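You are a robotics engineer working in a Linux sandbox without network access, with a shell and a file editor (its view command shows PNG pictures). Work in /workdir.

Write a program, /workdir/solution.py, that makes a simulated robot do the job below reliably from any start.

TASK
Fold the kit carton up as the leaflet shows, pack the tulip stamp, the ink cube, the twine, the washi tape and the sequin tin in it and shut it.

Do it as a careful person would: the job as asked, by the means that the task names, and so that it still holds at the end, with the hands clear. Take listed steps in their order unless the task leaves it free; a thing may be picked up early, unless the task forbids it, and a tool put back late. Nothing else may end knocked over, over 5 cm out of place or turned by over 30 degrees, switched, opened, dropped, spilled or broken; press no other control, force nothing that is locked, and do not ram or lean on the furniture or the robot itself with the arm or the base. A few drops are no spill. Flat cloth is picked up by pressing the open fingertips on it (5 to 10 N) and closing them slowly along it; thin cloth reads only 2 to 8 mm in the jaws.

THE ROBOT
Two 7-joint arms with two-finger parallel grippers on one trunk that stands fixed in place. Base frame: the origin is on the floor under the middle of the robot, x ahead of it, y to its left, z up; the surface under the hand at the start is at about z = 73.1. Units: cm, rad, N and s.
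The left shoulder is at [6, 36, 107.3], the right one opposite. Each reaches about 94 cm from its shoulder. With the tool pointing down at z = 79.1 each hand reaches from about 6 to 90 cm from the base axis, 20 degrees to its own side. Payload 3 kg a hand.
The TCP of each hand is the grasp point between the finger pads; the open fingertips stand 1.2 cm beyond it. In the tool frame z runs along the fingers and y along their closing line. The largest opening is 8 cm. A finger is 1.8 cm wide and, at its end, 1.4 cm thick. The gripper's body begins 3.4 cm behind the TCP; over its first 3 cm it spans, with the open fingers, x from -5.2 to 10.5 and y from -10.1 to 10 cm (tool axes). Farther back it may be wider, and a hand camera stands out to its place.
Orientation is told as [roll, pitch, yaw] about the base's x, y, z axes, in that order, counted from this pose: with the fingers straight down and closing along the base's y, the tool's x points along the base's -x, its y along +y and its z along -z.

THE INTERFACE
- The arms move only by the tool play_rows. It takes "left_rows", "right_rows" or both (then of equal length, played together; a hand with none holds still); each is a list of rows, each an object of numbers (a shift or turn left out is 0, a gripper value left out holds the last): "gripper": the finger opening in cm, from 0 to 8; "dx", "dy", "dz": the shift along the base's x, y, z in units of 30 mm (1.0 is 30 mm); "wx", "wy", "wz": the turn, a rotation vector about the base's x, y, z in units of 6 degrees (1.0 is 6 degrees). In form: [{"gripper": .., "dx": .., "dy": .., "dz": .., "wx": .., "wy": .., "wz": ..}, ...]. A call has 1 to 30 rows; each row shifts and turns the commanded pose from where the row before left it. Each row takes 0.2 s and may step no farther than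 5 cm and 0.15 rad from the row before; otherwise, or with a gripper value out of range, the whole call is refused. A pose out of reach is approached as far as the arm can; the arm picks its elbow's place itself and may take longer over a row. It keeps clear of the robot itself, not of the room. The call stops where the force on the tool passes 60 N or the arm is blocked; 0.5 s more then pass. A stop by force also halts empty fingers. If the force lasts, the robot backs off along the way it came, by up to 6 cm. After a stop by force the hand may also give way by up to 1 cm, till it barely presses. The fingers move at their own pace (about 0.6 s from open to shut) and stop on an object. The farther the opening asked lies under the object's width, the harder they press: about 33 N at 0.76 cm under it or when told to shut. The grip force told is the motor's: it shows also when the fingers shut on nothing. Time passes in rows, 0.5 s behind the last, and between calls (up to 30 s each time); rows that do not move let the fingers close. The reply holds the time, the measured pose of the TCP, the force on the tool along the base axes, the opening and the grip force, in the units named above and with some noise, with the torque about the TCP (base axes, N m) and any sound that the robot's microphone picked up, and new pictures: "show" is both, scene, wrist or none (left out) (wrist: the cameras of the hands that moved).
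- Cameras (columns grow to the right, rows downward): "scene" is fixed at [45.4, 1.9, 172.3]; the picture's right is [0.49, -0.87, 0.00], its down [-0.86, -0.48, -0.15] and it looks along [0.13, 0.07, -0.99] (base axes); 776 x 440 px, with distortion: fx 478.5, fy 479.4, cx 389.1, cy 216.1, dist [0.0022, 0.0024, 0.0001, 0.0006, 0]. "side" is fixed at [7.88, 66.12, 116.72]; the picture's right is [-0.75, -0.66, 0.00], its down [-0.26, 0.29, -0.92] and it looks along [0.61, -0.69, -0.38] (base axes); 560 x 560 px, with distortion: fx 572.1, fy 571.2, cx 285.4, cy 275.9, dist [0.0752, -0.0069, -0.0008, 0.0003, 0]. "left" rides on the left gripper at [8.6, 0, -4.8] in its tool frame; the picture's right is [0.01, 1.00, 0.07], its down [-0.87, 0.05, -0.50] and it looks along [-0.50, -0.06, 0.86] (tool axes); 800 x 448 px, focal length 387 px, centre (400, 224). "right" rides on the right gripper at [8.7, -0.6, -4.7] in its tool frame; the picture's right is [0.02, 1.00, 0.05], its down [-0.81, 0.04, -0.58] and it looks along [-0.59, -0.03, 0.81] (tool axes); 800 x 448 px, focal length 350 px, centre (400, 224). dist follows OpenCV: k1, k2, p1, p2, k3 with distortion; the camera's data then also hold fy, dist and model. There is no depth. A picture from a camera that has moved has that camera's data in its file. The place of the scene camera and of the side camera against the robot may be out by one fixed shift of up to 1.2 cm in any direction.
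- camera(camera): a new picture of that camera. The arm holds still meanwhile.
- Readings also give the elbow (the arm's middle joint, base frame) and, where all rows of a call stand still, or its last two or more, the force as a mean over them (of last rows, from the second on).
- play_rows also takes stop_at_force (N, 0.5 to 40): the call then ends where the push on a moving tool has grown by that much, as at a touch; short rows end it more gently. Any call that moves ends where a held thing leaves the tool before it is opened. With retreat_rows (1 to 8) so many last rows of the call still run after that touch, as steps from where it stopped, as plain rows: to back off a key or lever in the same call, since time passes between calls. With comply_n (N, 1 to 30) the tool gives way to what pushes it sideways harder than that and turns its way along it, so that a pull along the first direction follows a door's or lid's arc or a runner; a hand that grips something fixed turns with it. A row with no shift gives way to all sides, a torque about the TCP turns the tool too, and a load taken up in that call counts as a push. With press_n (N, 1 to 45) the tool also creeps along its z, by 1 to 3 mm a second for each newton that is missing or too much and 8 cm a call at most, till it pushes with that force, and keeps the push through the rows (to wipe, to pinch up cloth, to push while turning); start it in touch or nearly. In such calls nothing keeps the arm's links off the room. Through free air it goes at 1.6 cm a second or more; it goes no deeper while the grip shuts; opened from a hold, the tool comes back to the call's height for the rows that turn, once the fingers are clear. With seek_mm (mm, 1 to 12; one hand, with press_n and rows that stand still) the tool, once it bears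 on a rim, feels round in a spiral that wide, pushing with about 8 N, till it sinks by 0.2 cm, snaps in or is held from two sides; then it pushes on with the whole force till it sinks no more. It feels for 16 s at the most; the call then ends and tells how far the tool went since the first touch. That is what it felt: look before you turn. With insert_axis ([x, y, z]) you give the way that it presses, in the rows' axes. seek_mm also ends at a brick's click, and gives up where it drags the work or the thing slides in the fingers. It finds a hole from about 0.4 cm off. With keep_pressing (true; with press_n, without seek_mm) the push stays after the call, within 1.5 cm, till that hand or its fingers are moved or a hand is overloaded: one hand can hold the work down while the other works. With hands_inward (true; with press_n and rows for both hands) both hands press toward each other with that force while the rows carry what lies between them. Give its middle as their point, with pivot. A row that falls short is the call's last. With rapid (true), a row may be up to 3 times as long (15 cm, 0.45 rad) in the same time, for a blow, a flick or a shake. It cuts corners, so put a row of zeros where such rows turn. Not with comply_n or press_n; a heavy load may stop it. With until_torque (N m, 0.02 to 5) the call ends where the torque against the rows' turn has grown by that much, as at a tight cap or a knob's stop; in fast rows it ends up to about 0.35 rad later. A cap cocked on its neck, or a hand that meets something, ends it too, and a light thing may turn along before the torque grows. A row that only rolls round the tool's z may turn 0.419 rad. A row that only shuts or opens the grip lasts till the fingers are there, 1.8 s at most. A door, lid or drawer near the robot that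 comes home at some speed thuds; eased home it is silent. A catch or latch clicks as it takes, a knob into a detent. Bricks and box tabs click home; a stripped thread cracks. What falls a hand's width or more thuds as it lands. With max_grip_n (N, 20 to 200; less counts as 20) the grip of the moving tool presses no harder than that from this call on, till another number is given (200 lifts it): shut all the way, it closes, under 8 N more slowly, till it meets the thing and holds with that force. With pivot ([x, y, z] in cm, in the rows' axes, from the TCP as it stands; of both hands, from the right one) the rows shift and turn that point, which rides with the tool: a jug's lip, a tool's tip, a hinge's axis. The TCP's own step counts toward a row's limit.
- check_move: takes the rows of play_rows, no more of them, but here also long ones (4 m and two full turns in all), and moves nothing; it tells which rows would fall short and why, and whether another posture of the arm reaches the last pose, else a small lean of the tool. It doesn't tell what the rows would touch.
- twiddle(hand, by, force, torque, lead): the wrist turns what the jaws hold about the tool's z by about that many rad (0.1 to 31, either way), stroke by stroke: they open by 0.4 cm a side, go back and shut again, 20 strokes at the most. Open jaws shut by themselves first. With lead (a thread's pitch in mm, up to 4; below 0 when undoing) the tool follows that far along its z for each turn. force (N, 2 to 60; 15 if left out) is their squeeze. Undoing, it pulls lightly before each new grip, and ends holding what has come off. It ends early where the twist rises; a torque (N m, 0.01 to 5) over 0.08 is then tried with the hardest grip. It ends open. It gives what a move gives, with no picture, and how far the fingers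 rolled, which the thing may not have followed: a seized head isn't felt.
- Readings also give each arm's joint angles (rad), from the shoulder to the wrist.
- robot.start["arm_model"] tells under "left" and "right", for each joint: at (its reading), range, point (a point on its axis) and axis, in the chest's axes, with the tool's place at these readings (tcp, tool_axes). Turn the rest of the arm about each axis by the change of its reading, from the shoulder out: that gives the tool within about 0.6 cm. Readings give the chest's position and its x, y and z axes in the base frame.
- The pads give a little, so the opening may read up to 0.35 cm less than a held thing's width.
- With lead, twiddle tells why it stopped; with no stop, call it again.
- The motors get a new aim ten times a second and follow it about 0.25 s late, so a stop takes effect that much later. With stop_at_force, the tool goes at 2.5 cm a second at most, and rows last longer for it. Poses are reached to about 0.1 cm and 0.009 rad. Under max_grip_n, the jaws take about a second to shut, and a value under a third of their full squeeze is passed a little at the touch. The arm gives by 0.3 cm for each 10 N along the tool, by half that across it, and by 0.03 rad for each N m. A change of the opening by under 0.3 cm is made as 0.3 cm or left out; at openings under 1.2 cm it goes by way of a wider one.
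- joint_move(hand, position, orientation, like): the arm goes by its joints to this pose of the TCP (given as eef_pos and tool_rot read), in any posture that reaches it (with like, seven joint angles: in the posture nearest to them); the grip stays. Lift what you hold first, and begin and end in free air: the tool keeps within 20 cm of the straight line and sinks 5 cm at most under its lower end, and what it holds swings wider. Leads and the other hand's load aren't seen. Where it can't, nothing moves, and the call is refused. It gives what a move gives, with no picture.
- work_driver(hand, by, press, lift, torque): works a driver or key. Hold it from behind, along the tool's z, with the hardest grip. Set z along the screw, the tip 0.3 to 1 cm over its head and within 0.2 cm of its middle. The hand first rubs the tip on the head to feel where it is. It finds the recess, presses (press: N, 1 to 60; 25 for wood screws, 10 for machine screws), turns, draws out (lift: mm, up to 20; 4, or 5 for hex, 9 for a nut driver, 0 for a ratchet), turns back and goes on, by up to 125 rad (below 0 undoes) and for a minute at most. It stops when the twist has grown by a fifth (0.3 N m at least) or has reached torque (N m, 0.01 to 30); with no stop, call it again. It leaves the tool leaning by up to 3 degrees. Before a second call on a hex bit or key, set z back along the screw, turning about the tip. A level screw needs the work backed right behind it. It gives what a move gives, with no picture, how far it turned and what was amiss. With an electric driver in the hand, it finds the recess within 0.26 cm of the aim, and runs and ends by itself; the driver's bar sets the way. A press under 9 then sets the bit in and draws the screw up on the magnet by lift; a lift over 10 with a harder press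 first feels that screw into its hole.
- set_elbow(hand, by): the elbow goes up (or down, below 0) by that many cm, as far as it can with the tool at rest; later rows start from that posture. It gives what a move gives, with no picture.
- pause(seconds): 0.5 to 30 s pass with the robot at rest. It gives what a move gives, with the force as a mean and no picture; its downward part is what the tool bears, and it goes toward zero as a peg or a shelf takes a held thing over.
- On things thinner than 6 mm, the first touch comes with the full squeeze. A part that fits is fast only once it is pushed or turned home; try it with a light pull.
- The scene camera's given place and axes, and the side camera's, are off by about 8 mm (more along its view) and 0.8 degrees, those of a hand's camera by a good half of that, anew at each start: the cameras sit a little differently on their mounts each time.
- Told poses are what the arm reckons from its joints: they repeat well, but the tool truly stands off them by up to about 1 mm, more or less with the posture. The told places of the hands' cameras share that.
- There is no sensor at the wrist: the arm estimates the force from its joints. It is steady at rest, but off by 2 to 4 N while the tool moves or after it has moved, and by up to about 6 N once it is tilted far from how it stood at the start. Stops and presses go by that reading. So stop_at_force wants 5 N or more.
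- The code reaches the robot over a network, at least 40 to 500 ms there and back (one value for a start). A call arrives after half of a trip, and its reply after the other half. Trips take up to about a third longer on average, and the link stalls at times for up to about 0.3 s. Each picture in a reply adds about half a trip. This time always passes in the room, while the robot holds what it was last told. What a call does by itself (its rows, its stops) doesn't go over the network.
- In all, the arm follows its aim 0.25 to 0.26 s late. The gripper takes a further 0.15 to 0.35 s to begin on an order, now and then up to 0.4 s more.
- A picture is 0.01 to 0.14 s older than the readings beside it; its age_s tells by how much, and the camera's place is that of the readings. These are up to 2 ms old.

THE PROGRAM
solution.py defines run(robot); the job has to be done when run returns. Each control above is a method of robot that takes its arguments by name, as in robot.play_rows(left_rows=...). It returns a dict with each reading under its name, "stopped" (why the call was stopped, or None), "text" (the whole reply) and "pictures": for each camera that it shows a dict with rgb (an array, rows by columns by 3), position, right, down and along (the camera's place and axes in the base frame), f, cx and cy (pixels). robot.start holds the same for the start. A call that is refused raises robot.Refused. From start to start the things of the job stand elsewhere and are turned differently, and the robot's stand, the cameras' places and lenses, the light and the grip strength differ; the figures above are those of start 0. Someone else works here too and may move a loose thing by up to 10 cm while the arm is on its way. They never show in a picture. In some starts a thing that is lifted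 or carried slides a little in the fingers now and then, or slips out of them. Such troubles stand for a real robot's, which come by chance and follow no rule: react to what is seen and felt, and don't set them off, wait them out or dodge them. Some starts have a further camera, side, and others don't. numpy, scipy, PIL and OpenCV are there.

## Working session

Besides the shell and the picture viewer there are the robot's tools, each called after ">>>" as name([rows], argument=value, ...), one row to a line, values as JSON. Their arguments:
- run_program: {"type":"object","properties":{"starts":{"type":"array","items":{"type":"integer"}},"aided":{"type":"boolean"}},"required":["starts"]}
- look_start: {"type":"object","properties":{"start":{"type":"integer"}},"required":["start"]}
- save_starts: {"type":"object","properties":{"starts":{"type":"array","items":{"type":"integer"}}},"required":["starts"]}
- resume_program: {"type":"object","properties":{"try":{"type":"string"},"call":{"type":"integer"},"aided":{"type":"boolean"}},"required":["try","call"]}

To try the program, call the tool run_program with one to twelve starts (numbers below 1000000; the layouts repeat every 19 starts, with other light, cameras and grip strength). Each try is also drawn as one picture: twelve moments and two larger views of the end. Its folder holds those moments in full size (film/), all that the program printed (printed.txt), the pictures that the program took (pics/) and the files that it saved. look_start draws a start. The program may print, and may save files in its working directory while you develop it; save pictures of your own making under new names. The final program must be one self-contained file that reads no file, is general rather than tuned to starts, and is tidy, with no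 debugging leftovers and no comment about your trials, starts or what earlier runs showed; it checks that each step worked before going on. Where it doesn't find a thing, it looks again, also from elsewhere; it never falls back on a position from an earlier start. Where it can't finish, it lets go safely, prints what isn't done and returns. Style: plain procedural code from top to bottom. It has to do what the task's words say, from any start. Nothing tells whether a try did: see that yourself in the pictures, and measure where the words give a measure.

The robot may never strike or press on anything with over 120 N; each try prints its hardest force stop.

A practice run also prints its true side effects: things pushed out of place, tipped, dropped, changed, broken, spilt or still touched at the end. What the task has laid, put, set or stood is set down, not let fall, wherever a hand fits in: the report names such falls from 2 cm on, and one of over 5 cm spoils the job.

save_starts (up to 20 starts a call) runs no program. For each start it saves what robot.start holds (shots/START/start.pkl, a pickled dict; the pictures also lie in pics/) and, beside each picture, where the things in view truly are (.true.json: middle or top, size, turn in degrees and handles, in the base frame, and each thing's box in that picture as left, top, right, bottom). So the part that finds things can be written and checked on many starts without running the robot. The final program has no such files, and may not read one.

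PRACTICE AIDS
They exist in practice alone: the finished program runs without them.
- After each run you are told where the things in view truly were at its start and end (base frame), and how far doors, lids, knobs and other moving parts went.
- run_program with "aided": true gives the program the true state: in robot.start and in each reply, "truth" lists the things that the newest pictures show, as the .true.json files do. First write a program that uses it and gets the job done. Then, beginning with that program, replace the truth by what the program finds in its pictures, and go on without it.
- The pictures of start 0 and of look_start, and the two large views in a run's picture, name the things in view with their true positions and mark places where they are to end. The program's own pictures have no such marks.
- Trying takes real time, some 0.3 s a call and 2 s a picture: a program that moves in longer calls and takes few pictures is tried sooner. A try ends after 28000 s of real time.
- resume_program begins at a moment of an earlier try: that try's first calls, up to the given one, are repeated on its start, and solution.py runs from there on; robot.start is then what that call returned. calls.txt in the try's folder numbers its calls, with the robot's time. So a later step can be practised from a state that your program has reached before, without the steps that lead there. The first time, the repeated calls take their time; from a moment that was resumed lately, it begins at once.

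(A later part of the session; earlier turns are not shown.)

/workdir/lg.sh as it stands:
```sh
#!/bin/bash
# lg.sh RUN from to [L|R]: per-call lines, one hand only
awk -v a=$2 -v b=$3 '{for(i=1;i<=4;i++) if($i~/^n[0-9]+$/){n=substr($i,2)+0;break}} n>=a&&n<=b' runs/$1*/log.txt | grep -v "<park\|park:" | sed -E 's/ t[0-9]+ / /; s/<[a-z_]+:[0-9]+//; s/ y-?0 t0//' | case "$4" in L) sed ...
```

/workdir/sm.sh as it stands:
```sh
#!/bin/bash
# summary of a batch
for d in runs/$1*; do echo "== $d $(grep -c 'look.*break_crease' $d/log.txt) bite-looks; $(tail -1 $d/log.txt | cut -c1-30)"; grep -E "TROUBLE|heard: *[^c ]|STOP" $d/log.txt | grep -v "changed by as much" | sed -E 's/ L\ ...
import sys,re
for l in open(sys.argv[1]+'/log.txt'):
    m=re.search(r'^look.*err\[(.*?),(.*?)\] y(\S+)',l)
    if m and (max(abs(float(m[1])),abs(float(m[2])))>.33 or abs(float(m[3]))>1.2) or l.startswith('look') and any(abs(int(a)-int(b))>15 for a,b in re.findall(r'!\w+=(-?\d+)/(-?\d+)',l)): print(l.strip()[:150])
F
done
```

```bash
cd /workdir && ./sm.sh 070 2>&1 | cut -c1-260 | head -120
```

```text
== runs/070_start201 0 bite-looks; END 166 454.7
TROUBLE n70 the ink cube was not gripped
TROUBLE n127 the left arm fell short
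TROUBLE n139 the left arm fell short
TROUBLE n151 the left arm fell short
TROUBLE n163 the left arm fell short
== runs/070_start202 12 bite-looks; END 680 1939.7
  n300 t886 roll_inner_wall:1159<lock_front:1191 STOP:row 16 (right hand): the held thing left the tool; the commanded pose is now the measured
  n312 t913 seat_tabs:1170<lock_front:1194 STOP:row 8 (right hand): the held thing left the tool; the commanded pose is now the measured 
  n313 t915 seat_tabs:1170<lock_front:1194 STOP:row 1 (right hand): the held thing left the tool; the commanded pose is now the measured 
  n323 t937 seat_tabs:1170<lock_front:1194 STOP:row 8 (right hand): the held thing left the tool; the commanded pose is now the measured 
look n129 break_crease seen44 err[-0.72,-0.12] y-2.4
look n271 break_crease seen108 err[0.06,-0.02] y-0.5 !top=24/7 !inn=0/20
look n344 keep_track seen195 err[-0.02,-0.38] y0.0
look n475 keep_track seen210 err[-0.04,-0.38] y-0.1
look n505 keep_track seen216 err[-0.04,-0.39] y-0.1
look n532 keep_track seen229 err[-0.03,-0.41] y-0.0
look n551 keep_track seen231 err[-0.03,-0.41] y-0.0
look n571 keep_track seen235 err[-0.03,-0.42] y-0.0
look n590 keep_track seen232 err[-0.03,-0.42] y-0.0
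look n609 keep_track seen234 err[-0.03,-0.42] y-0.0
look n630 keep_track seen234 err[-0.03,-0.42] y-0.0
look n635 is_shut seen231 err[-0.02,-0.42] y-0.1 bac=34 lid=8
look n637 is_shut seen150 err[-0.03,-0.42] y0.2 bac=90 lid=91 !fla=88/58
look n672 is_shut seen230 err[0.00,-0.43] y-0.1 bac=83 lid=14
look n674 is_shut seen191 err[0.02,-0.38] y0.0 lid=91 fla=88
== runs/070_start204 12 bite-looks; END 709 2022.4
  n318 t918 seat_tabs:1170<lock_front:1194 STOP:row 8 (right hand): the held thing left the tool; the commanded pose is now the measured 
  n572 t1632 travel:534<pack:824 STOP:row 5 (left hand): the held thing left the tool; the commanded pose is now the measured o
TROUBLE n572 stopped in row 5 (left hand): the held thing left the tool; the commanded pose is now the measured one
  n634 t1830 lift:506<travel:532 STOP:row 6 (right hand): the held thing left the tool; the commanded pose is now the measured 
TROUBLE n634 stopped in row 6 (right hand): the held thing left the tool; the commanded pose is now the measured one
look n667 is_shut seen126 err[0.05,0.18] y-0.6 lid=88 !fla=88/58
== runs/070_start205 13 bite-looks; END 762 1946.8
  n645 t1648 travel:534<pack:824 STOP:row 6 (left hand): the held thing left the tool; the commanded pose is now the measured o
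TROUBLE n645 stopped in row 6 (left hand): the held thing left the tool; the commanded pose is now the measured one
  n687 t1775 travel:534<set_down:765 STOP:row 1 (right hand): the held thing left the tool; the commanded pose is now the measured 
TROUBLE n687 stopped in row 1 (right hand): the held thing left the tool; the commanded pose is now the measured one
look n718 is_shut seen189 err[-0.05,-0.35] y-0.6
look n720 is_shut seen105 err[0.01,-0.32] y-0.5 bac=88 lid=86 !fla=88/59
== runs/070_start206 12 bite-looks; END 755 1975.8
TROUBLE n125 the washi tape was not gripped
look n713 is_shut seen167 err[-0.01,0.04] y-0.8 bac=-11 lid=79 !fla=88/59
== runs/070_start212 12 bite-looks; END 657 1763.1
  n290 t799 seat_tabs:1170<lock_front:1194 STOP:row 8 (right hand): the held thing left the tool; the commanded pose is now the measured 
look n111 break_crease seen58 err[-0.48,-0.09] y-1.2
look n250 break_crease seen126 err[-0.03,0.05] y0.1 !top=23/2 !inn=0/23
look n259 require seen154 err[-0.23,-0.06] y0.8 fro=49 !top=24/4 !inn=6/24
look n269 lock_front seen193 err[-0.26,-0.01] y0.8 !top=24/4 !inn=6/24
look n273 lock_front seen218 err[-0.21,-0.04] y0.7 !top=24/4 !inn=6/24
look n614 is_shut seen154 err[0.10,-0.02] y-0.0 bac=85 lid=88 !fla=88/59
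```

```bash
cd /workdir && wc -l dev/p[1-6].py && cat dev/p4.py
```

```text
  283 dev/p1.py
  109 dev/p2.py
  278 dev/p3.py
  275 dev/p4.py
  441 dev/p5.py
   62 dev/p6.py
 1448 total


# ---------------------------------------------------------------- handling the things

def grip_place(at, axes):
    """Where the TCP goes so that the fingertips hold a thing at this point, clear of the table."""
    return np.insert(at, 2, job.state['z'] + .8 + .15 * abs(axes[2, 0]), -1) - axes[:, 2] * (.6, .6, TIP)


def clearance(points, height):
    """How far each row of points stays from the carton's edges that stand higher than this."""
    rims = carton_rims(job.state)[0]
    return cKDTree(np.vstack([rims[rims[:, 2] > job.state['z'] + height, :2], (999, 999)])).query(points)[0].min(1)


def grip_faults(hand, thing, places, axes, width, spare=0):
    """A measure of how much reach and room a hand lacks to grip a thing at each of these places."""
    others = vec(*[other.at for other in job.things.values() if other is not thing])
    fingers = places[:, None, :2] + np.outer((-1, -.7, .7, 1), (width / 2 + 2) * axes[:2, 1])
    gap = np.minimum(np.linalg.norm(fingers[:, :, None] - others, axis=-1).min((1, 2)) - 2, clearance(fingers, 2))
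    room = np.minimum(room_for(places, axes), clearance(bulges(places, axes), 6) - 2) - 2 * spare
    return vec(5 * (overreach(hand, places, axes) + spare), -room, (2 - room) / 6, 1.8 - gap + spare / 2).clip(0).sum(0)


def plan_grip(name):
    """The easiest grip on a thing: hand, axes and width. The hand leans only to reach farther."""
    thing, grips = job.things[name], []
    for hand, side in HANDS.items():
        distance = np.linalg.norm(thing.at - job.shoulders[hand][:2])
        for turn in range(-420, 421, 15):
            twist = wrist_twist(hand, thing.at, thing.yaw + turn)
            skew = abs(wrap(turn, 90)) * (len(thing.size) - 1)
            if skew > 15 or not -185 < twist < 90:
                continue
            width = thing.size[0 if abs(wrap(turn, 180)) > 45 else -1]
            for pitch in (0, -10, -18, 20, 33):
                axes = tool(thing.yaw + turn, pitch)
                faults = grip_faults(hand, thing, grip_place(thing.at[None], axes), axes, width)[0]
                cost = abs(twist) / 10 + distance / 2 + skew + abs(pitch) + 20 * bool(pitch) - 12 * width
                grips.append((cost + 60 * faults, hand, axes, width))
    return min(grips, key=lambda grip: grip[0])[1:]


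def leans(axes):
    return axes[2, 2] > -.999


def pick_up(name):
    """Look at a thing from close by and take it. Gives the hand and its axes."""
    park()
    for _ in range(5):
        hand, axes, width = plan_grip(name)
        at = job.things[name].at
        park(**{other: 0 for other in HANDS if other != hand})
        travel(hand, grip_place(at, axes) - 12 * axes[:, 2], axes, 8)
        found = spot_things(snap(hand), at - 14, at + 14)
        debug_found(name, hand, axes, found)  #D
        if name not in found or found[name].score < .55:
            look_for([name])
            continue
        job.things[name] = found[name]
        if np.linalg.norm(job.things[name].at - at) < 2.5 and plan_grip(name)[0] == hand:
            break
    else:
        raise Trouble(f'the {name} was not seen clearly')
    hand, axes, width = plan_grip(name)
    place = grip_place(job.things[name].at, axes)
    travel(hand, place + 4 * Z, axes, width + 2.4, 12)
    go(hand, local(place, axes, width + 2.4), step=.4, stop_at_force=12)
    if not job.reply['stopped']:
        nudge(hand, opening=0, hold=5, max_grip_n=25)
    if not -.8 < job.reply[hand + '_finger_gap'] - width < 1.2:
        raise Trouble(f'the {name} was not gripped')
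    job.held = SimpleNamespace(name=name, origin=(hand, place, axes))
    return hand, axes


def release(hand):
    """Let go of a thing, and feel just above it that it doesn't cling to a pad."""
    place, axes, _ = local(*job.aim[hand])
    opening = job.reply[hand + '_finger_gap'] + 1
    for _ in range(8):
        go(hand, (place + .1 * Z, axes, opening), hold=3)
        go(hand, (place + 1.8 * Z, axes, opening))
        nudge(hand, opening=0, hold=4)
        if job.reply[hand + '_finger_gap'] < 1.4:
            break
        go(hand, (place + .1 * Z, axes, 0), (place - .3 * Z, axes, opening), step=.3, hold=3)
        dwell()
    nudge(hand, opening=opening, max_grip_n=200)


def set_down(hand, place, axes):
    """Carry the held thing to this pose of the TCP (base frame) and let go if it rests there. Tells whether it did."""
    travel(hand, place + 6.2 * Z, axes, 0, CARRY)
    go(hand, local(place + .8 * Z, axes, 0), step=.5, hold=2, stop_at_force=12)
    if job.reply['stopped']:
        raise Trouble(f'the {job.held.name} did not get down to its place')
    go(hand, local(place - .9 * Z, axes, 0), step=.15, stop_at_force=7)
    rests = bool(job.reply['stopped'])
    if rests:
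        job.things[job.held.name].at = (place + .6 * axes[:, 2])[:2]
        job.held = None
        release(hand)
    lift(hand, CARRY)
    return rests


def put_aside(hand, axes, taken):
    """Set the held thing down on the nearest bare spot that isn't taken and where it can be gripped upright."""
    thing = job.things[job.held.name]
    while job.held:
        points = PLAN[(cv2.erode(np.uint8(job.bare), disc(3.5 / COARSE), borderValue=0) > 0) & (job.room > 4) & ~taken]
        for other in job.things.values():
            points = points[(np.linalg.norm(points - other.at, axis=1) > 6) | (other is thing)]
        if not len(points):
            raise Trouble('there is no room on the table')
        spots = []
        for yaw in np.arange(-180, 61, 30) * HANDS[hand]:
            turn = yaw - heading(hand, axes)
            turned = rot(turn * Z) @ axes
            places = grip_place(points[:30000], turned)
            faults = sum(grip_faults(hand, thing, places, held, thing.size[-1], 1) for held in (turned, tool(yaw)))
            costs = np.linalg.norm(places[:, :2] - thing.at, axis=1) + abs(yaw) / 20 + 60 * faults
            spots.append((costs.min(), places[costs.argmin()], turned, turn))
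        _, place, axes, turn = min(spots, key=lambda spot: spot[0])
        thing.yaw = wrap(thing.yaw + turn)
        if not set_down(hand, place, axes):
            job.bare &= np.linalg.norm(PLAN - place[:2], axis=-1) > 15


def unpacked():
    """The things that have not been set in their slots, or have left them."""
    origin, axes = frame()
    return [name for name, slot in SLOTS.items()
            if name not in job.packed or np.linalg.norm((job.things[name].at - origin[:2]) @ axes[:2, :2] - slot) > 1.3]


def pack():
    """Set the things in their slots, carrying them round the raised lid."""
    for _ in range(12):
        keep_track()
        if not unpacked():
            break
        name = unpacked()[0]
        hand, axes = pick_up(name)
        if leans(axes):
            put_aside(hand, axes, cv2.dilate(footprint(job.state), disc(13 / COARSE)) > 0)   # to take it upright
            continue
        origin, turn = frame()
        x, y, _ = local(*job.aim[hand])[0]
        if y > 0 and max(x, y) > 9:
            for via in (vec(20, y, CARRY), vec(20, 0, CARRY)):
                travel(hand, origin + turn @ via, turn @ tool(0), 0, CARRY)
        axes = tool(-90 * HANDS[hand] if abs(SLOTS[name][1]) > 2 else 0)
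        if set_down(hand, grip_place((origin + turn @ vec(*SLOTS[name], 0))[:2], DOWN) + (CARD + .05) * Z, turn @ axes):
            job.packed.append(name)
    picture = view('right', frame()[0], frame()[1] @ tool(0, 30), 34)
    found = spot_things(picture, frame()[0][:2] - 10, frame()[0][:2] + 10)
    debug_found('all', 'right', DOWN, found)  #D
    job.things.update(found)
    if len(found) < len(THINGS):
        look_for(THINGS.keys() - found.keys())
    if unpacked():
        raise Trouble('not in the carton: ' + ', '.join(unpacked()))


# ---------------------------------------------------------------- laying the blank out

def work_pose():
    """Where the blank is folded: across the robot along the table's front edge, the flap near its left end."""
    x, y = np.maximum(job.table.corner + job.table.axes @ (13, 36.5), (52, -7))
    room = room_for(vec([x, y - 22, 0]), tool(0))[0]
    return {**job.state, 'x': x, 'y': y + np.clip(1 - room, 0, 1.2), 'yaw': job.table.yaw / 2}


def blank_path():
    """Poses that take the blank to its place. In a half turn the lid goes round by the front."""
    goal = work_pose()
    turn = wrap(goal['yaw'] - job.state['yaw'] + 90) - 90
    path = []
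    for f in np.linspace(0, 1, 21):
        yaw = job.state['yaw'] + f * turn
        at = middle(job.state) + min(1, f * max(1, abs(turn) / 50)) * (middle(goal) - middle(job.state))
        x, y, _ = at - rot(yaw * Z) @ (7.3 * Y)
        path.append({**job.state, 'x': x, 'y': y, 'yaw': yaw})
    return path


def make_room():
    """Move the things that lie on the blank, in its way, where the hands will work, or beyond an upright grip."""
    for _ in range(12):
        keep_track()
        path = blank_path()
        origin, axes = frame(path[-1])
        taken = (abs((PLAN - origin[:2]) @ axes[:2, :2] - (0, 4)) < (20.5, 35)).all(-1)
        taken |= cv2.dilate(np.max([footprint(state) for state in path], 0), disc(4.5 / COARSE)) > 0
        names = [name for name in THINGS if sample(np.uint8(taken), cells(job.things[name].at[None]))[0]]
        names = names or [name for name in THINGS if leans(plan_grip(name)[1])]
        if not names:
            return
        hand, axes = pick_up(max(names, key=lambda name: job.things[name].at[1]))
        put_aside(hand, axes, cv2.dilate(np.uint8(taken), disc(1.5 / COARSE)) > 0)
    raise Trouble('the things are still in the way')


def nest(hand, side, end, path):
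    """How shut fingertips sit in a nook of the blank's outline, and for how many poses of the path they can follow.

    The nooks are beside the inner wall (end -1) and between ear and wing (end 1).
    """
    if end < 0:
        points, normals = vec((7.85, -15.5), (10, -14.2)), vec((1, 0), (0, -1))
        stances = [(yaw, 0) for yaw in range(0, 360, 15)] + [(270, -15), (90 - 90 * side, -15)]
    else:
        points, normals = vec((10.3, 16), (10, 14.2)), vec((.82, -.57), (0, 1))
        stances = [(yaw, 0) for yaw in range(0, 360, 90)]
    points, normals, nests = points * (side, 1), normals * (side, 1), []
    for yaw, pitch in stances:
        axes = tool(yaw, pitch)
        tips = vec(*[axes @ vec(i * .9, j * 1.4, TIP) for i in (1, -1) for j in (1, -1)])
        offsets = (points * normals).sum(1) - (tips[:, :2] @ normals.T).min(0) + .15
        place = vec(*np.linalg.solve(normals, offsets), .16 - tips[:, 2].min())
        track = [(origin + turned @ place, turned @ axes) for origin, turned in map(frame, path)]
        room, short, turn, twist = vec(*[(room_for(at[None], held)[0], overreach(hand, at, held), heading(hand, held),
                                          wrist_twist(hand, at, heading(hand, held))) for at, held in track]).T
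        fine = (room > .5) & (short < 0) & (abs(turn - turn[0]) < 270) & (abs(twist + 50) < 170)
        count = np.argmin(np.append(fine, False))
        cost = (abs(twist + 50) + 60 * (3 - room).clip(0))[:count + 1].max()
        cost += 40 * (bool(yaw % 90 or pitch) + (end > 0) * abs(axes[1, 1]))
        nests.append(SimpleNamespace(place=place, axes=axes, out=vec(*np.linalg.solve(normals, (.5, .5)), 0),
                                     count=count, cost=cost, aside=vec(*[at[1] for at, _ in track])))
    return min(nests, key=lambda found: (-found.count, found.cost))


def plan_stroke(path):
    """The two nests on opposite sides that take the blank farthest along the path, and the poses it gets through."""
    for pairs, least in ((((1, -1), (-1, 1)), 5), (((1, 1),), 12)):
        strokes = []
        for side in (1, -1):
            for ends in pairs:
                nests = {'left': nest('left', side, ends[0], path), 'right': nest('right', -side, ends[1], path)}
                apart = nests['left'].aside - nests['right'].aside
                count = min(*[n.count for n in nests.values()], np.argmin(np.append(apart > least, False)))
                strokes.append((count, 3 * apart[:count + 1].min() - sum(n.cost for n in nests.values()), nests))
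        count, _, nests = max(strokes, key=lambda stroke: stroke[:2])
        if count > 1:
            return nests, path[:count]
    raise Trouble('the hands cannot get at the blank')


def lay_out():
    """Slide the blank to its place, caged between the fingertips of both hands."""
    def at_nests(*offsets):
        return {hand: [(n.place + out * n.out + up * Z, n.axes, 0) for out, up in offsets] for hand, n in nests.items()}

    for _ in range(7):
        make_room()
        path = blank_path()
        if abs(path[-1]['yaw'] - path[0]['yaw']) < 4 and np.linalg.norm(frame(path[-1])[0] - frame()[0]) < 1.3:
            return
        nests, path = plan_stroke(path)
        park()
        for hand, n in nests.items():
            come(hand, n.place + n.out + 14 * Z, n.axes, 0)
        look('left')
        if np.linalg.norm(frame()[0] - frame(path[0])[0]) < 1:
            move(at_nests((1, 1)))
            move(at_nests((1, 0), (0, 0)), step=.3)
            move({hand: [local(origin + axes @ n.place, axes @ n.axes, 0) for origin, axes in map(frame, path)]
                  for hand, n in nests.items()}, step=.8)
            job.state = path[-1]
            move(at_nests((1, 0), (1, 1), (1, 14)))
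            look('left')
    raise Trouble('the blank would not slide to its place')
```

```bash
cd /workdir && cat dev/p3.py && sed -n 1,75p dev/p1.py
```

```text
# ---------------------------------------------------------------- moving and looking

def tool(yaw, pitch=0, roll=0):
    """Axes of a hand. Yaw turns the side opposite its camera away from x, and pitch leans the hand to that side."""
    return rot(yaw * Z) @ rot(pitch * Y) @ rot(roll * X) @ DOWN


def heading(hand, axes):
    """The yaw of a hand, counted within the range of its wrist."""
    return wrap(np.degrees(np.arctan2(-axes[0, 1], axes[1, 1])) + 60 * HANDS[hand]) - 60 * HANDS[hand]


def wrist_twist(hand, at, yaw):
    """How far the wrist is turned outward when the hand has this yaw at this point of the base frame."""
    ahead, aside = at[:2] - job.shoulders[hand][:2]
    return HANDS[hand] * (yaw - np.degrees(np.arctan2(aside, ahead)))


def local(place, axes, opening):
    """A waypoint of the base frame in the carton's frame."""
    origin, turn = frame()
    return (place - origin) @ turn, turn.T @ axes, opening


def measured(hand):
    axes = Rotation.from_euler('xyz', job.reply[hand + '_tool_rot']).as_matrix() @ DOWN
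    return vec(*job.reply[hand + '_eef_pos']), axes


def turn_between(old, new):
    return Rotation.from_matrix(new @ old.T).as_rotvec(degrees=True)


def note(reply):
    job.reply = reply
    job.clicks += ' '.join(re.findall('heard:.*', reply['text'])).count('click')


def dwell(seconds=9):
    """Keep still, so that a crease sets."""
    note(job.robot.pause(seconds=seconds))


def move(ways, step=3, turn=7, hold=1, **options):
    """Lead each hand through its waypoints (place, axes, opening), both in step."""
    origin, axes = frame()
    paths = {hand: [job.aim[hand]] for hand in HANDS}
    for i in range(max(map(len, ways.values()))):
        legs = {}
        for hand, path in paths.items():
            goal = ways[hand][i] if i < len(ways.get(hand, ())) else local(*path[-1])
            legs[hand] = origin + axes @ goal[0] - path[-1][0], turn_between(path[-1][1], axes @ goal[1]), goal[2]
        count = 1 + int(max(max(np.linalg.norm(s) / step, np.linalg.norm(t) / turn) for s, t, _ in legs.values()))
        for hand, (shift, twist, opening) in legs.items():
            place, held, _ = paths[hand][-1]
            paths[hand] += [(place + f * shift, rot(f * twist) @ held, opening) for f in np.linspace(0, 1, count + 1)[1:]]
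    paths = {hand: path[1:] + path[-1:] * hold for hand, path in paths.items()}
    hands, stops = list(ways), 0
    while paths['left']:
        rows = {}
        for hand in hands:
            path = [job.aim[hand]] + paths[hand][:30]
            rows[hand + '_rows'] = [dict(zip(('dx', 'dy', 'dz', 'wx', 'wy', 'wz', 'gripper'), map(float, (
                *(b[0] - a[0]) / 3, *turn_between(a[1], b[1]) / 6, np.clip(b[2], 0, 8))))) for a, b in zip(path, path[1:])]
            job.aim[hand] = path[-1]
        note(job.robot.play_rows(**rows, **options))
        done, why = 30, job.reply['stopped']
        if why:
            job.aim = {hand: (*measured(hand), job.aim[hand][2]) for hand in HANDS}
            hands, stops, row = HANDS, stops + 1, re.search(r'row (\d+)', why)
            if 'stop_at_force' in options and 'left the tool' not in why:
                return
            if 'left the tool' not in why or job.held or stops > 5:
                raise Trouble(why)
            done = int(row[1]) - 1 if row else 0    # card that slides out of the jaws is no reason to stop
        paths = {hand: path[done:] for hand, path in paths.items()}
    if job.held and job.reply[job.held.origin[0] + '_finger_gap'] < 1.4:
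        raise Trouble(f'the {job.held.name} slipped out of the fingers')
    for hand in ways:
        if np.linalg.norm(measured(hand)[0] - job.aim[hand][0]) > 2.5:
            job.aim[hand] = (*measured(hand), job.aim[hand][2])
            raise Trouble(f'the {hand} arm fell short')


def go(hand, *way, **options):
    move({hand: way}, **options)


def nudge(hand, shift=0, opening=None, **options):
    place, axes, last = local(*job.aim[hand])
    go(hand, (place + shift, axes, last if opening is None else opening), **options)


def overreach(hand, places, axes):
    """By how much the arm is too short for its TCP to be at these places of the base frame."""
    to_flange = places - 21 * axes[:, 2] - job.shoulders[hand]
    along = to_flange @ axes[:, 2]
    return np.hypot(along, np.sqrt((to_flange ** 2).sum(-1) - along ** 2) - 8.8) - 71.3


def in_reach(hand, place, axes, opening):
    """A waypoint in free air (base frame), drawn toward the shoulder as far as the arm needs."""
    outward = (place - job.shoulders[hand]) * (1, 1, 0)
    return local(place - max(0, overreach(hand, place, axes) - .3) * outward / np.linalg.norm(outward), axes, opening)


def lift(hand, height=13):
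    """Ease a hand off what it touches and raise it to this height."""
    place, axes, opening = job.aim[hand]
    way = job.state['z'] + height - place[2]
    if way > 2:
        go(hand, *[in_reach(hand, place + rise * Z, axes, opening) for rise in (.5, 1, 1.5, 2, way)])
    if np.linalg.norm(measured(hand)[0] - job.aim[hand][0]) > .4:
        job.aim[hand] = (*measured(hand), opening)


def bulges(places, axes):
    """Where the body and the camera of a hand stick out, seen from above, with its TCP at each of these places."""
    points = vec([0, 0, 0], [-5.2, 0, -5], [-3, 10, -5], [3, 10, -5], [-3, -10, -5], [3, -10, -5], [10.5, 0, -6],
                 [0, 5, -5], [0, -5, -5], [5, 0, -12], [-5, 0, -12])
    return places[:, None, :2] + (points @ axes.T)[:, :2]


def room_for(places, axes):
    """How far a hand stays from anything large with its TCP at these places of the base frame."""
    return sample(job.room, cells(bulges(places, axes)), 99).min(1)


def travel(hand, place, axes, opening, height=22):
    """Go up, across and down to a pose of the base frame, over whatever stands in the way."""
    start, old, _ = job.aim[hand]
    yaws = heading(hand, old), heading(hand, axes)
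    tilt = turn_between(rot((yaws[1] - yaws[0]) * Z) @ old, axes)
    way = [(start + f * (place - start), rot(f * tilt) @ rot(f * (yaws[1] - yaws[0]) * Z) @ old)
           for f in np.linspace(0, 1, 9)]
    if min(room_for(at[None], held)[0] for at, held in way) < 1.5:
        height = max(height, 16)
    lift(hand, height)
    way = [(vec(*at[:2], max(at[2], job.state['z'] + height)), held) for at, held in way] + [(place, axes)]
    go(hand, *[in_reach(hand, at, held, opening) for at, held in way], step=4, hold=2)


def come(hand, place, axes, opening):
    """Travel to a pose of the carton's frame."""
    origin, turn = frame()
    travel(hand, origin + turn @ place, turn @ axes, opening)


def park(**swings):
    """Take hands out of the way and out of the scene camera's view, with their elbows swung so far out (rad)."""
    for hand, swing in (swings or dict.fromkeys(HANDS, 0)).items():
        place = vec(40, 52 * HANDS[hand], 106)
        posture = vec(-.19, -.54, -.23, 2.62, -.14, 1.05, -.32) + swing * vec(-.8, 0, .75, 0, .45, 0, -.35)
        if np.linalg.norm(job.aim[hand][0] - place) > 3:
            travel(hand, place, tool(0), 8)
        if abs(posture - job.reply[hand + '_joint angles'])[::2].max() > .12:
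            note(job.robot.joint_move(hand=hand, position=place.tolist(), orientation=[0, 0, 0], like=posture.tolist()))
            job.aim[hand] = (*measured(hand), 8)


def snap(camera):
    return {**job.robot.camera(camera=camera)['pictures'][camera], 'name': camera}


def view(hand, point, axes, distance):
    """A picture from a hand's camera, aimed at a point of the table (base frame)."""
    place, along = job.mounts[hand]
    travel(hand, vec(*point[:2], job.state['z']) - axes @ (place + distance * along), axes, 8)
    return snap(hand)


def look(hand, *panels):
    """Bring the carton's pose and angles up to date; these panels may stand at any angle. Gives the pictures."""
    pictures = [snap(hand), snap('scene')]
    loose = [name for name in PANELS if name in panels or job.state[name] and name not in job.locked]
    spread = {'x': 1, 'y': 1, 'yaw': 3, **dict.fromkeys(loose, 6)}
    state, seen = fit(pictures, job.state, spread)
    elsewhere = fit(pictures, search(pictures[1], job.state['yaw'] + np.arange(-40, 41, 8), 14), spread)
    if elsewhere[1] > 1.2 * seen + 5 and agreement(pictures, elsewhere[0]) > agreement(pictures, state):
        state, seen = elsewhere
    for name in panels:
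        trials = [{**state, name: angle} for angle in range(-50 * ('ear' in name.split()), 101, 5)]
        scores = [agreement(pictures, trial) - 3 * abs(trial[name] - state[name]) for trial in trials]
        state, seen = max((state, seen), fit(pictures, trials[np.argmax(scores)], spread), key=lambda found: found[1])
    if seen < 15:
        raise Trouble('the carton was not seen')
    job.state = state
    debug_look(seen, pictures)  #D
    return pictures


# ---------------------------------------------------------------- finding everything

def middle(state):
    """The middle of the flat blank in the base frame."""
    origin, axes = frame(state)
    return origin + axes @ (7.3 * Y)


def find_things(pictures, names):
    """The best sighting of each of these things in the pictures."""
    sightings = [spot_things(picture, (30, -55), (98, 75)) for picture in pictures]
    things = {name: thing for name, thing in job.things.items() if name not in names}
    for _, name, i in sorted([(-found[name].score, name, i) for i, found in enumerate(sightings) for name in found]):
        apart = all(np.linalg.norm(sightings[i][name].at - other.at) > 2.5 for other in things.values())
        if name in names and name not in things and apart:
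            things[name] = sightings[i][name]
    return things


def look_for(names):
    """Search the table for these things, from other places each time that one is missing."""
    pictures = []
    for ahead, aside in ((78, 16), (58, 12), (80, 30), (55, 50)):
        for hand, side in HANDS.items():
            park()
            pictures.append(view(hand, (ahead, aside * side), tool(0, 10), 42))
        park()
        things = find_things(pictures + [snap('scene')], names)
        if all(name in things and things[name].score > .65 for name in names):
            break
    job.things.update(things)
    if len(things) < len(THINGS):
        raise Trouble('not found: ' + ', '.join(THINGS.keys() - things.keys()))


def keep_track():
    """Look at the carton from above, and search for the things that are no longer seen where they were."""
    park()
    pictures, lost = look('left')[::-1], []
    for name, thing in job.things.items():
        sightings = (spot_things(picture, thing.at - 5, thing.at + 5).get(name) for picture in pictures)
        if not any(found and np.linalg.norm(found.at - thing.at) < 1.5 for found in sightings):
            lost.append(name)
    if lost:
        debug_found(str(lost), 'left', DOWN, {})  #D
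        look_for(lost)


def survey():
    """Find the blank, the errors of the cameras' mounts, the table, the things and the table's height."""
    pictures = [snap('scene')]
    pose = {'x': 2, 'y': 2, 'yaw': 4}
    job.state = search(pictures[0], range(0, 360, 4))
    reverse = search(pictures[0], job.state['yaw'] + np.arange(168, 193, 4))
    job.state = max(fit(pictures, job.state, pose), fit(pictures, reverse, pose), key=lambda found: found[1])[0]
    for hand, side in HANDS.items():
        point = middle(job.state) + 8 * side * Y
        pictures += [view(hand, point - 6 * X, tool(0, 25), 42), view(hand, point + 8 * X, tool(0, 5), 40),
                     view(hand, point, tool(-70 * side, 10), 30), view(hand, point, tool(0, 10), 22)]
        park()
    mounts = {(camera, i): .8 if camera == 'scene' else .4 for camera in ('scene', *HANDS) for i in range(6)}
    reaches = (4, 3, 3, 2, 2, 1.5, 1, 1, .5, .5, .25, .15, .15)
    rough = fit(pictures[1:], job.state, {**pose, 'z': 1.5}, reaches[:8])[0]
    job.state, seen = fit(pictures, rough, {**pose, **mounts, 'z': 1.5}, reaches)
    if seen < 70:
        raise Trouble('the blank was not found')
    map_table(pictures)
    look_for(THINGS)
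    map_table(pictures)
    origin, axes = frame()
    spot = max((origin + y * axes[:, 1] for y in (0, 5, 10)),
               key=lambda at: min([9] + [np.linalg.norm(at[:2] - thing.at) for thing in job.things.values()]))
    travel('left', spot + 14 * Z, tool(0), 0)
    place, axes, _ = local(spot, tool(0), 0)
    look('left')
    go('left', (place + 14 * Z, axes, 0), (place + 3.2 * Z, axes, 0), hold=2)
    go('left', (place, axes, 0), step=.15, stop_at_force=8)
    height, touched = measured('left')[0][2] - TIP - CARD - .06, job.reply['stopped']
    lift('left')
    if not touched or abs(height - job.state['z']) > 1:
        raise Trouble('the table was not felt where it was seen')
    state = fit(pictures, {**rough, 'z': height}, {**pose, **mounts}, reaches)[0]
    job.state = {**state, **{key: job.state[key] for key in pose}}
    look('left')
    job.pictures = pictures  #D
"""Fold the kit carton, pack the five craft things in it and shut it.

Lengths are in cm and angles in degrees. Unless said otherwise, places are in the carton's frame:
the origin is on the table under the middle of the carton's floor, y points to the lid and z up.
"""
import re
from types import SimpleNamespace

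import cv2
import numpy as np
from scipy.spatial import cKDTree
from scipy.spatial.transform import Rotation

X, Y, Z = np.eye(3)
HANDS = {'left': 1, 'right': -1}    # and the side of the robot that each is on
ENDS = {-1: 'near', 1: 'far'}       # the carton's sides along its x, as the robot sees them
DOWN = np.diag([-1., 1., -1.])      # the tool's axes with the fingers straight down
TIP = 1.18                          # from the TCP to the end of the fingers
CARD = .3                           # thickness of the card
WALL, LID, FLAP = 5.1, 16.28, 4.19  # lengths of the panels
FINE, COARSE = .15, .5              # pitches of the views from above
CARRY = 8.6                         # height of the TCP at which a thing clears the carton's walls
THING_HEIGHT = 1.95
THINGS = {'washi tape': ((4.4,), 1), 'ink cube': ((3.55, 3.55), 90), 'tulip stamp': ((3.6, 4.4), 180),
          'twine': ((3.8,), 1), 'sequin tin': ((4.5,), 1)}      # usual size of the top, and its symmetry
SLOTS = {'ink cube': (.2, .35), 'tulip stamp': (-4.4, .35), 'twine': (4.6, .35),
         'washi tape': (0, -4.45), 'sequin tin': (0, 5.25)}     # a cross, clear of the lid's wings and flap

job = SimpleNamespace()             # the robot, its last reply and all that has been found out


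class Trouble(Exception):
    """A step did not work."""


# ---------------------------------------------------------------- geometry

def vec(*numbers):
    return np.array(numbers, float)


def cos_sin(angle):
    return np.cos(np.radians(angle)), np.sin(np.radians(angle))


def rot(turn):
    """The matrix of a rotation vector."""
    return cv2.Rodrigues(np.radians(turn))[0]


def wrap(angle, period=360):
    return (angle + period / 2) % period - period / 2


def grid(low, high, pitch):
    """Points of a plane, rows along x and columns along y."""
    return np.stack(np.meshgrid(*map(np.arange, low, high, (pitch, pitch)), indexing='ij'), -1)


def disc(radius):
    return cv2.getStructuringElement(cv2.MORPH_ELLIPSE, (2 * round(radius) + 1,) * 2)


def die_cut():
    """The flat blank: for each panel its parent, a point of its crease, the way it points and its outline."""
    def whole(half):
        return half + [(-x, y) for x, y in half[::-1]]
    panels = {
        'floor': (None, (0, 0), Y, whole([(8.17, -8.68), (8.17, 8.68)])),
        'front': ('floor', (0, -8.68), -Y, whole([(8.34, -8.68), (8.34, -13.78)])),
        'top': ('front', (0, -13.78), -Y, whole([(7.9, -13.78), (7.9, -14.44)])),
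        'inner': ('top', (0, -14.44), -Y, whole([(7.9, -14.44), (7.6, -19.3)])),
        'back': ('floor', (0, 8.68), Y, whole([(8.17, 8.68), (8.17, 13.78)])),
        'lid': ('back', (0, 13.78), Y, whole([(7.75, 13.78), (7.75, 30.06)])),
        'flap': ('lid', (0, 30.06), Y, whole([(7.1, 30.06), (5.95, 34.25)]))}
```

```bash
cd /workdir && ./lg.sh 070_start201 108 130 L | cut -c1-260; grep -n -i "found\|fell short" runs/070_start201/log.txt | cut -c1-330 | tail -20
```

```text
  n108 pick_up:739 L[-45.37,54.27,32.78] F[-1,0,0] g7.98 C[-0.0,-0.1,0.1]
  n109 pick_up:741 L[-45.37,54.27,32.78] F[-1,0,0] g7.98 C[-0.0,-0.1,0.1]
  n110 lift:506 L[-45.37,54.27,32.78] F[-1,0,0] g7.98 C[-0.0,-0.1,0.1] sequ[74.4,-27.0,7.5]t0
  n111 travel:534 L[-45.37,54.27,32.78] F[-1,1,0] g7.98 C[-0.0,-0.1,0.1] sequ[80.6,-28.1,7.1]t0
  n112 set_down:766 L[-45.37,54.27,32.78] F[-1,0,1] g7.98 C[-0.0,-0.1,0.1] sequ[80.6,-28.1,1.7]t0
  n113 set_down:769 L[-45.37,54.27,32.78] F[-1,0,1] g7.98 C[-0.0,-0.1,0.1] sequ[80.6,-28.1,0.9]t0 STOP:row 10 (right hand): the force on the tool changed by as much as was asked; the command
  n114 release:753 L[-45.37,54.27,32.78] F[-1,0,0] g7.98 C[-0.0,-0.1,0.1]
  n115 release:754 L[-45.37,54.28,32.78] F[-2,0,0] g7.98 C[-0.0,-0.1,0.1]
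  n116 release:755 L[-45.37,54.27,32.78] F[-2,-0,0] g7.98 C[-0.0,-0.1,0.1]
  n117 release:760 L[-45.37,54.27,32.78] F[-2,0,0] g7.98 C[-0.0,-0.1,0.1]
  n118 lift:506 L[-45.38,54.27,32.78] F[-2,1,1] g7.98 C[-0.0,-0.1,0.1]
  n119 lift:506 L[-45.37,54.27,32.78] F[-1,0,1] g7.98 C[-0.0,-0.1,0.1]
look n122 keep_track seen158 err[0.03,0.05] y0.2
  n123 travel:534 L[11.47,35.99,13.39] F[-1,1,-0] g7.98 C[-0.0,-0.1,0.1]
found n124 ink cube left yaw-22 lean18 ink :0.88/0.10
  n125 lift:506 L[11.45,35.98,16.02] F[0,2,-1] g7.98 C[-0.0,-0.1,0.1]
  n126 travel:534 L[13.90,36.06,6.04] F[1,3,-0] g5.77 C[-0.0,-0.1,0.1]
  n127 pick_up:739 L[14.03,36.07,5.23] F[-0,3,0] g5.77 C[-0.0,-0.1,0.1]
TROUBLE n127 the left arm fell short
  n128 dwell:435 L[14.04,36.06,5.26] F[-0,3,0] g5.77 C[-0.0,-0.1,0.1]
  n129 let_go:1406 L[14.04,36.06,5.26] F[-0,3,0] g7.98 C[-0.0,-0.1,0.1]
  n130 lift:506 L[14.00,36.08,18.04] F[0,2,1] g7.98 C[-0.0,-0.1,0.1]
32:found n46 tulip stamp left yaw-90 lean0 tuli:0.84/0.07
51:found n66 ink cube left yaw-202 lean33 ink :0.91/0.11
66:found n79 ['ink cube'] left yaw0 lean0
72:found n88 twine right yaw15 lean0 twin:0.95/0.18
89:found n106 sequin tin right yaw0 lean0 wash:0.85/0.11 sequ:0.97/0.07
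106:found n124 ink cube left yaw-22 lean18 ink :0.88/0.10
110:TROUBLE n127 the left arm fell short
119:found n136 ink cube left yaw-22 lean18 ink :0.85/0.16
123:TROUBLE n139 the left arm fell short
132:found n148 ink cube left yaw-22 lean18 ink :0.88/0.21
136:TROUBLE n151 the left arm fell short
145:found n160 ink cube left yaw-22 lean18 ink :0.87/0.10
149:TROUBLE n163 the left arm fell short
```

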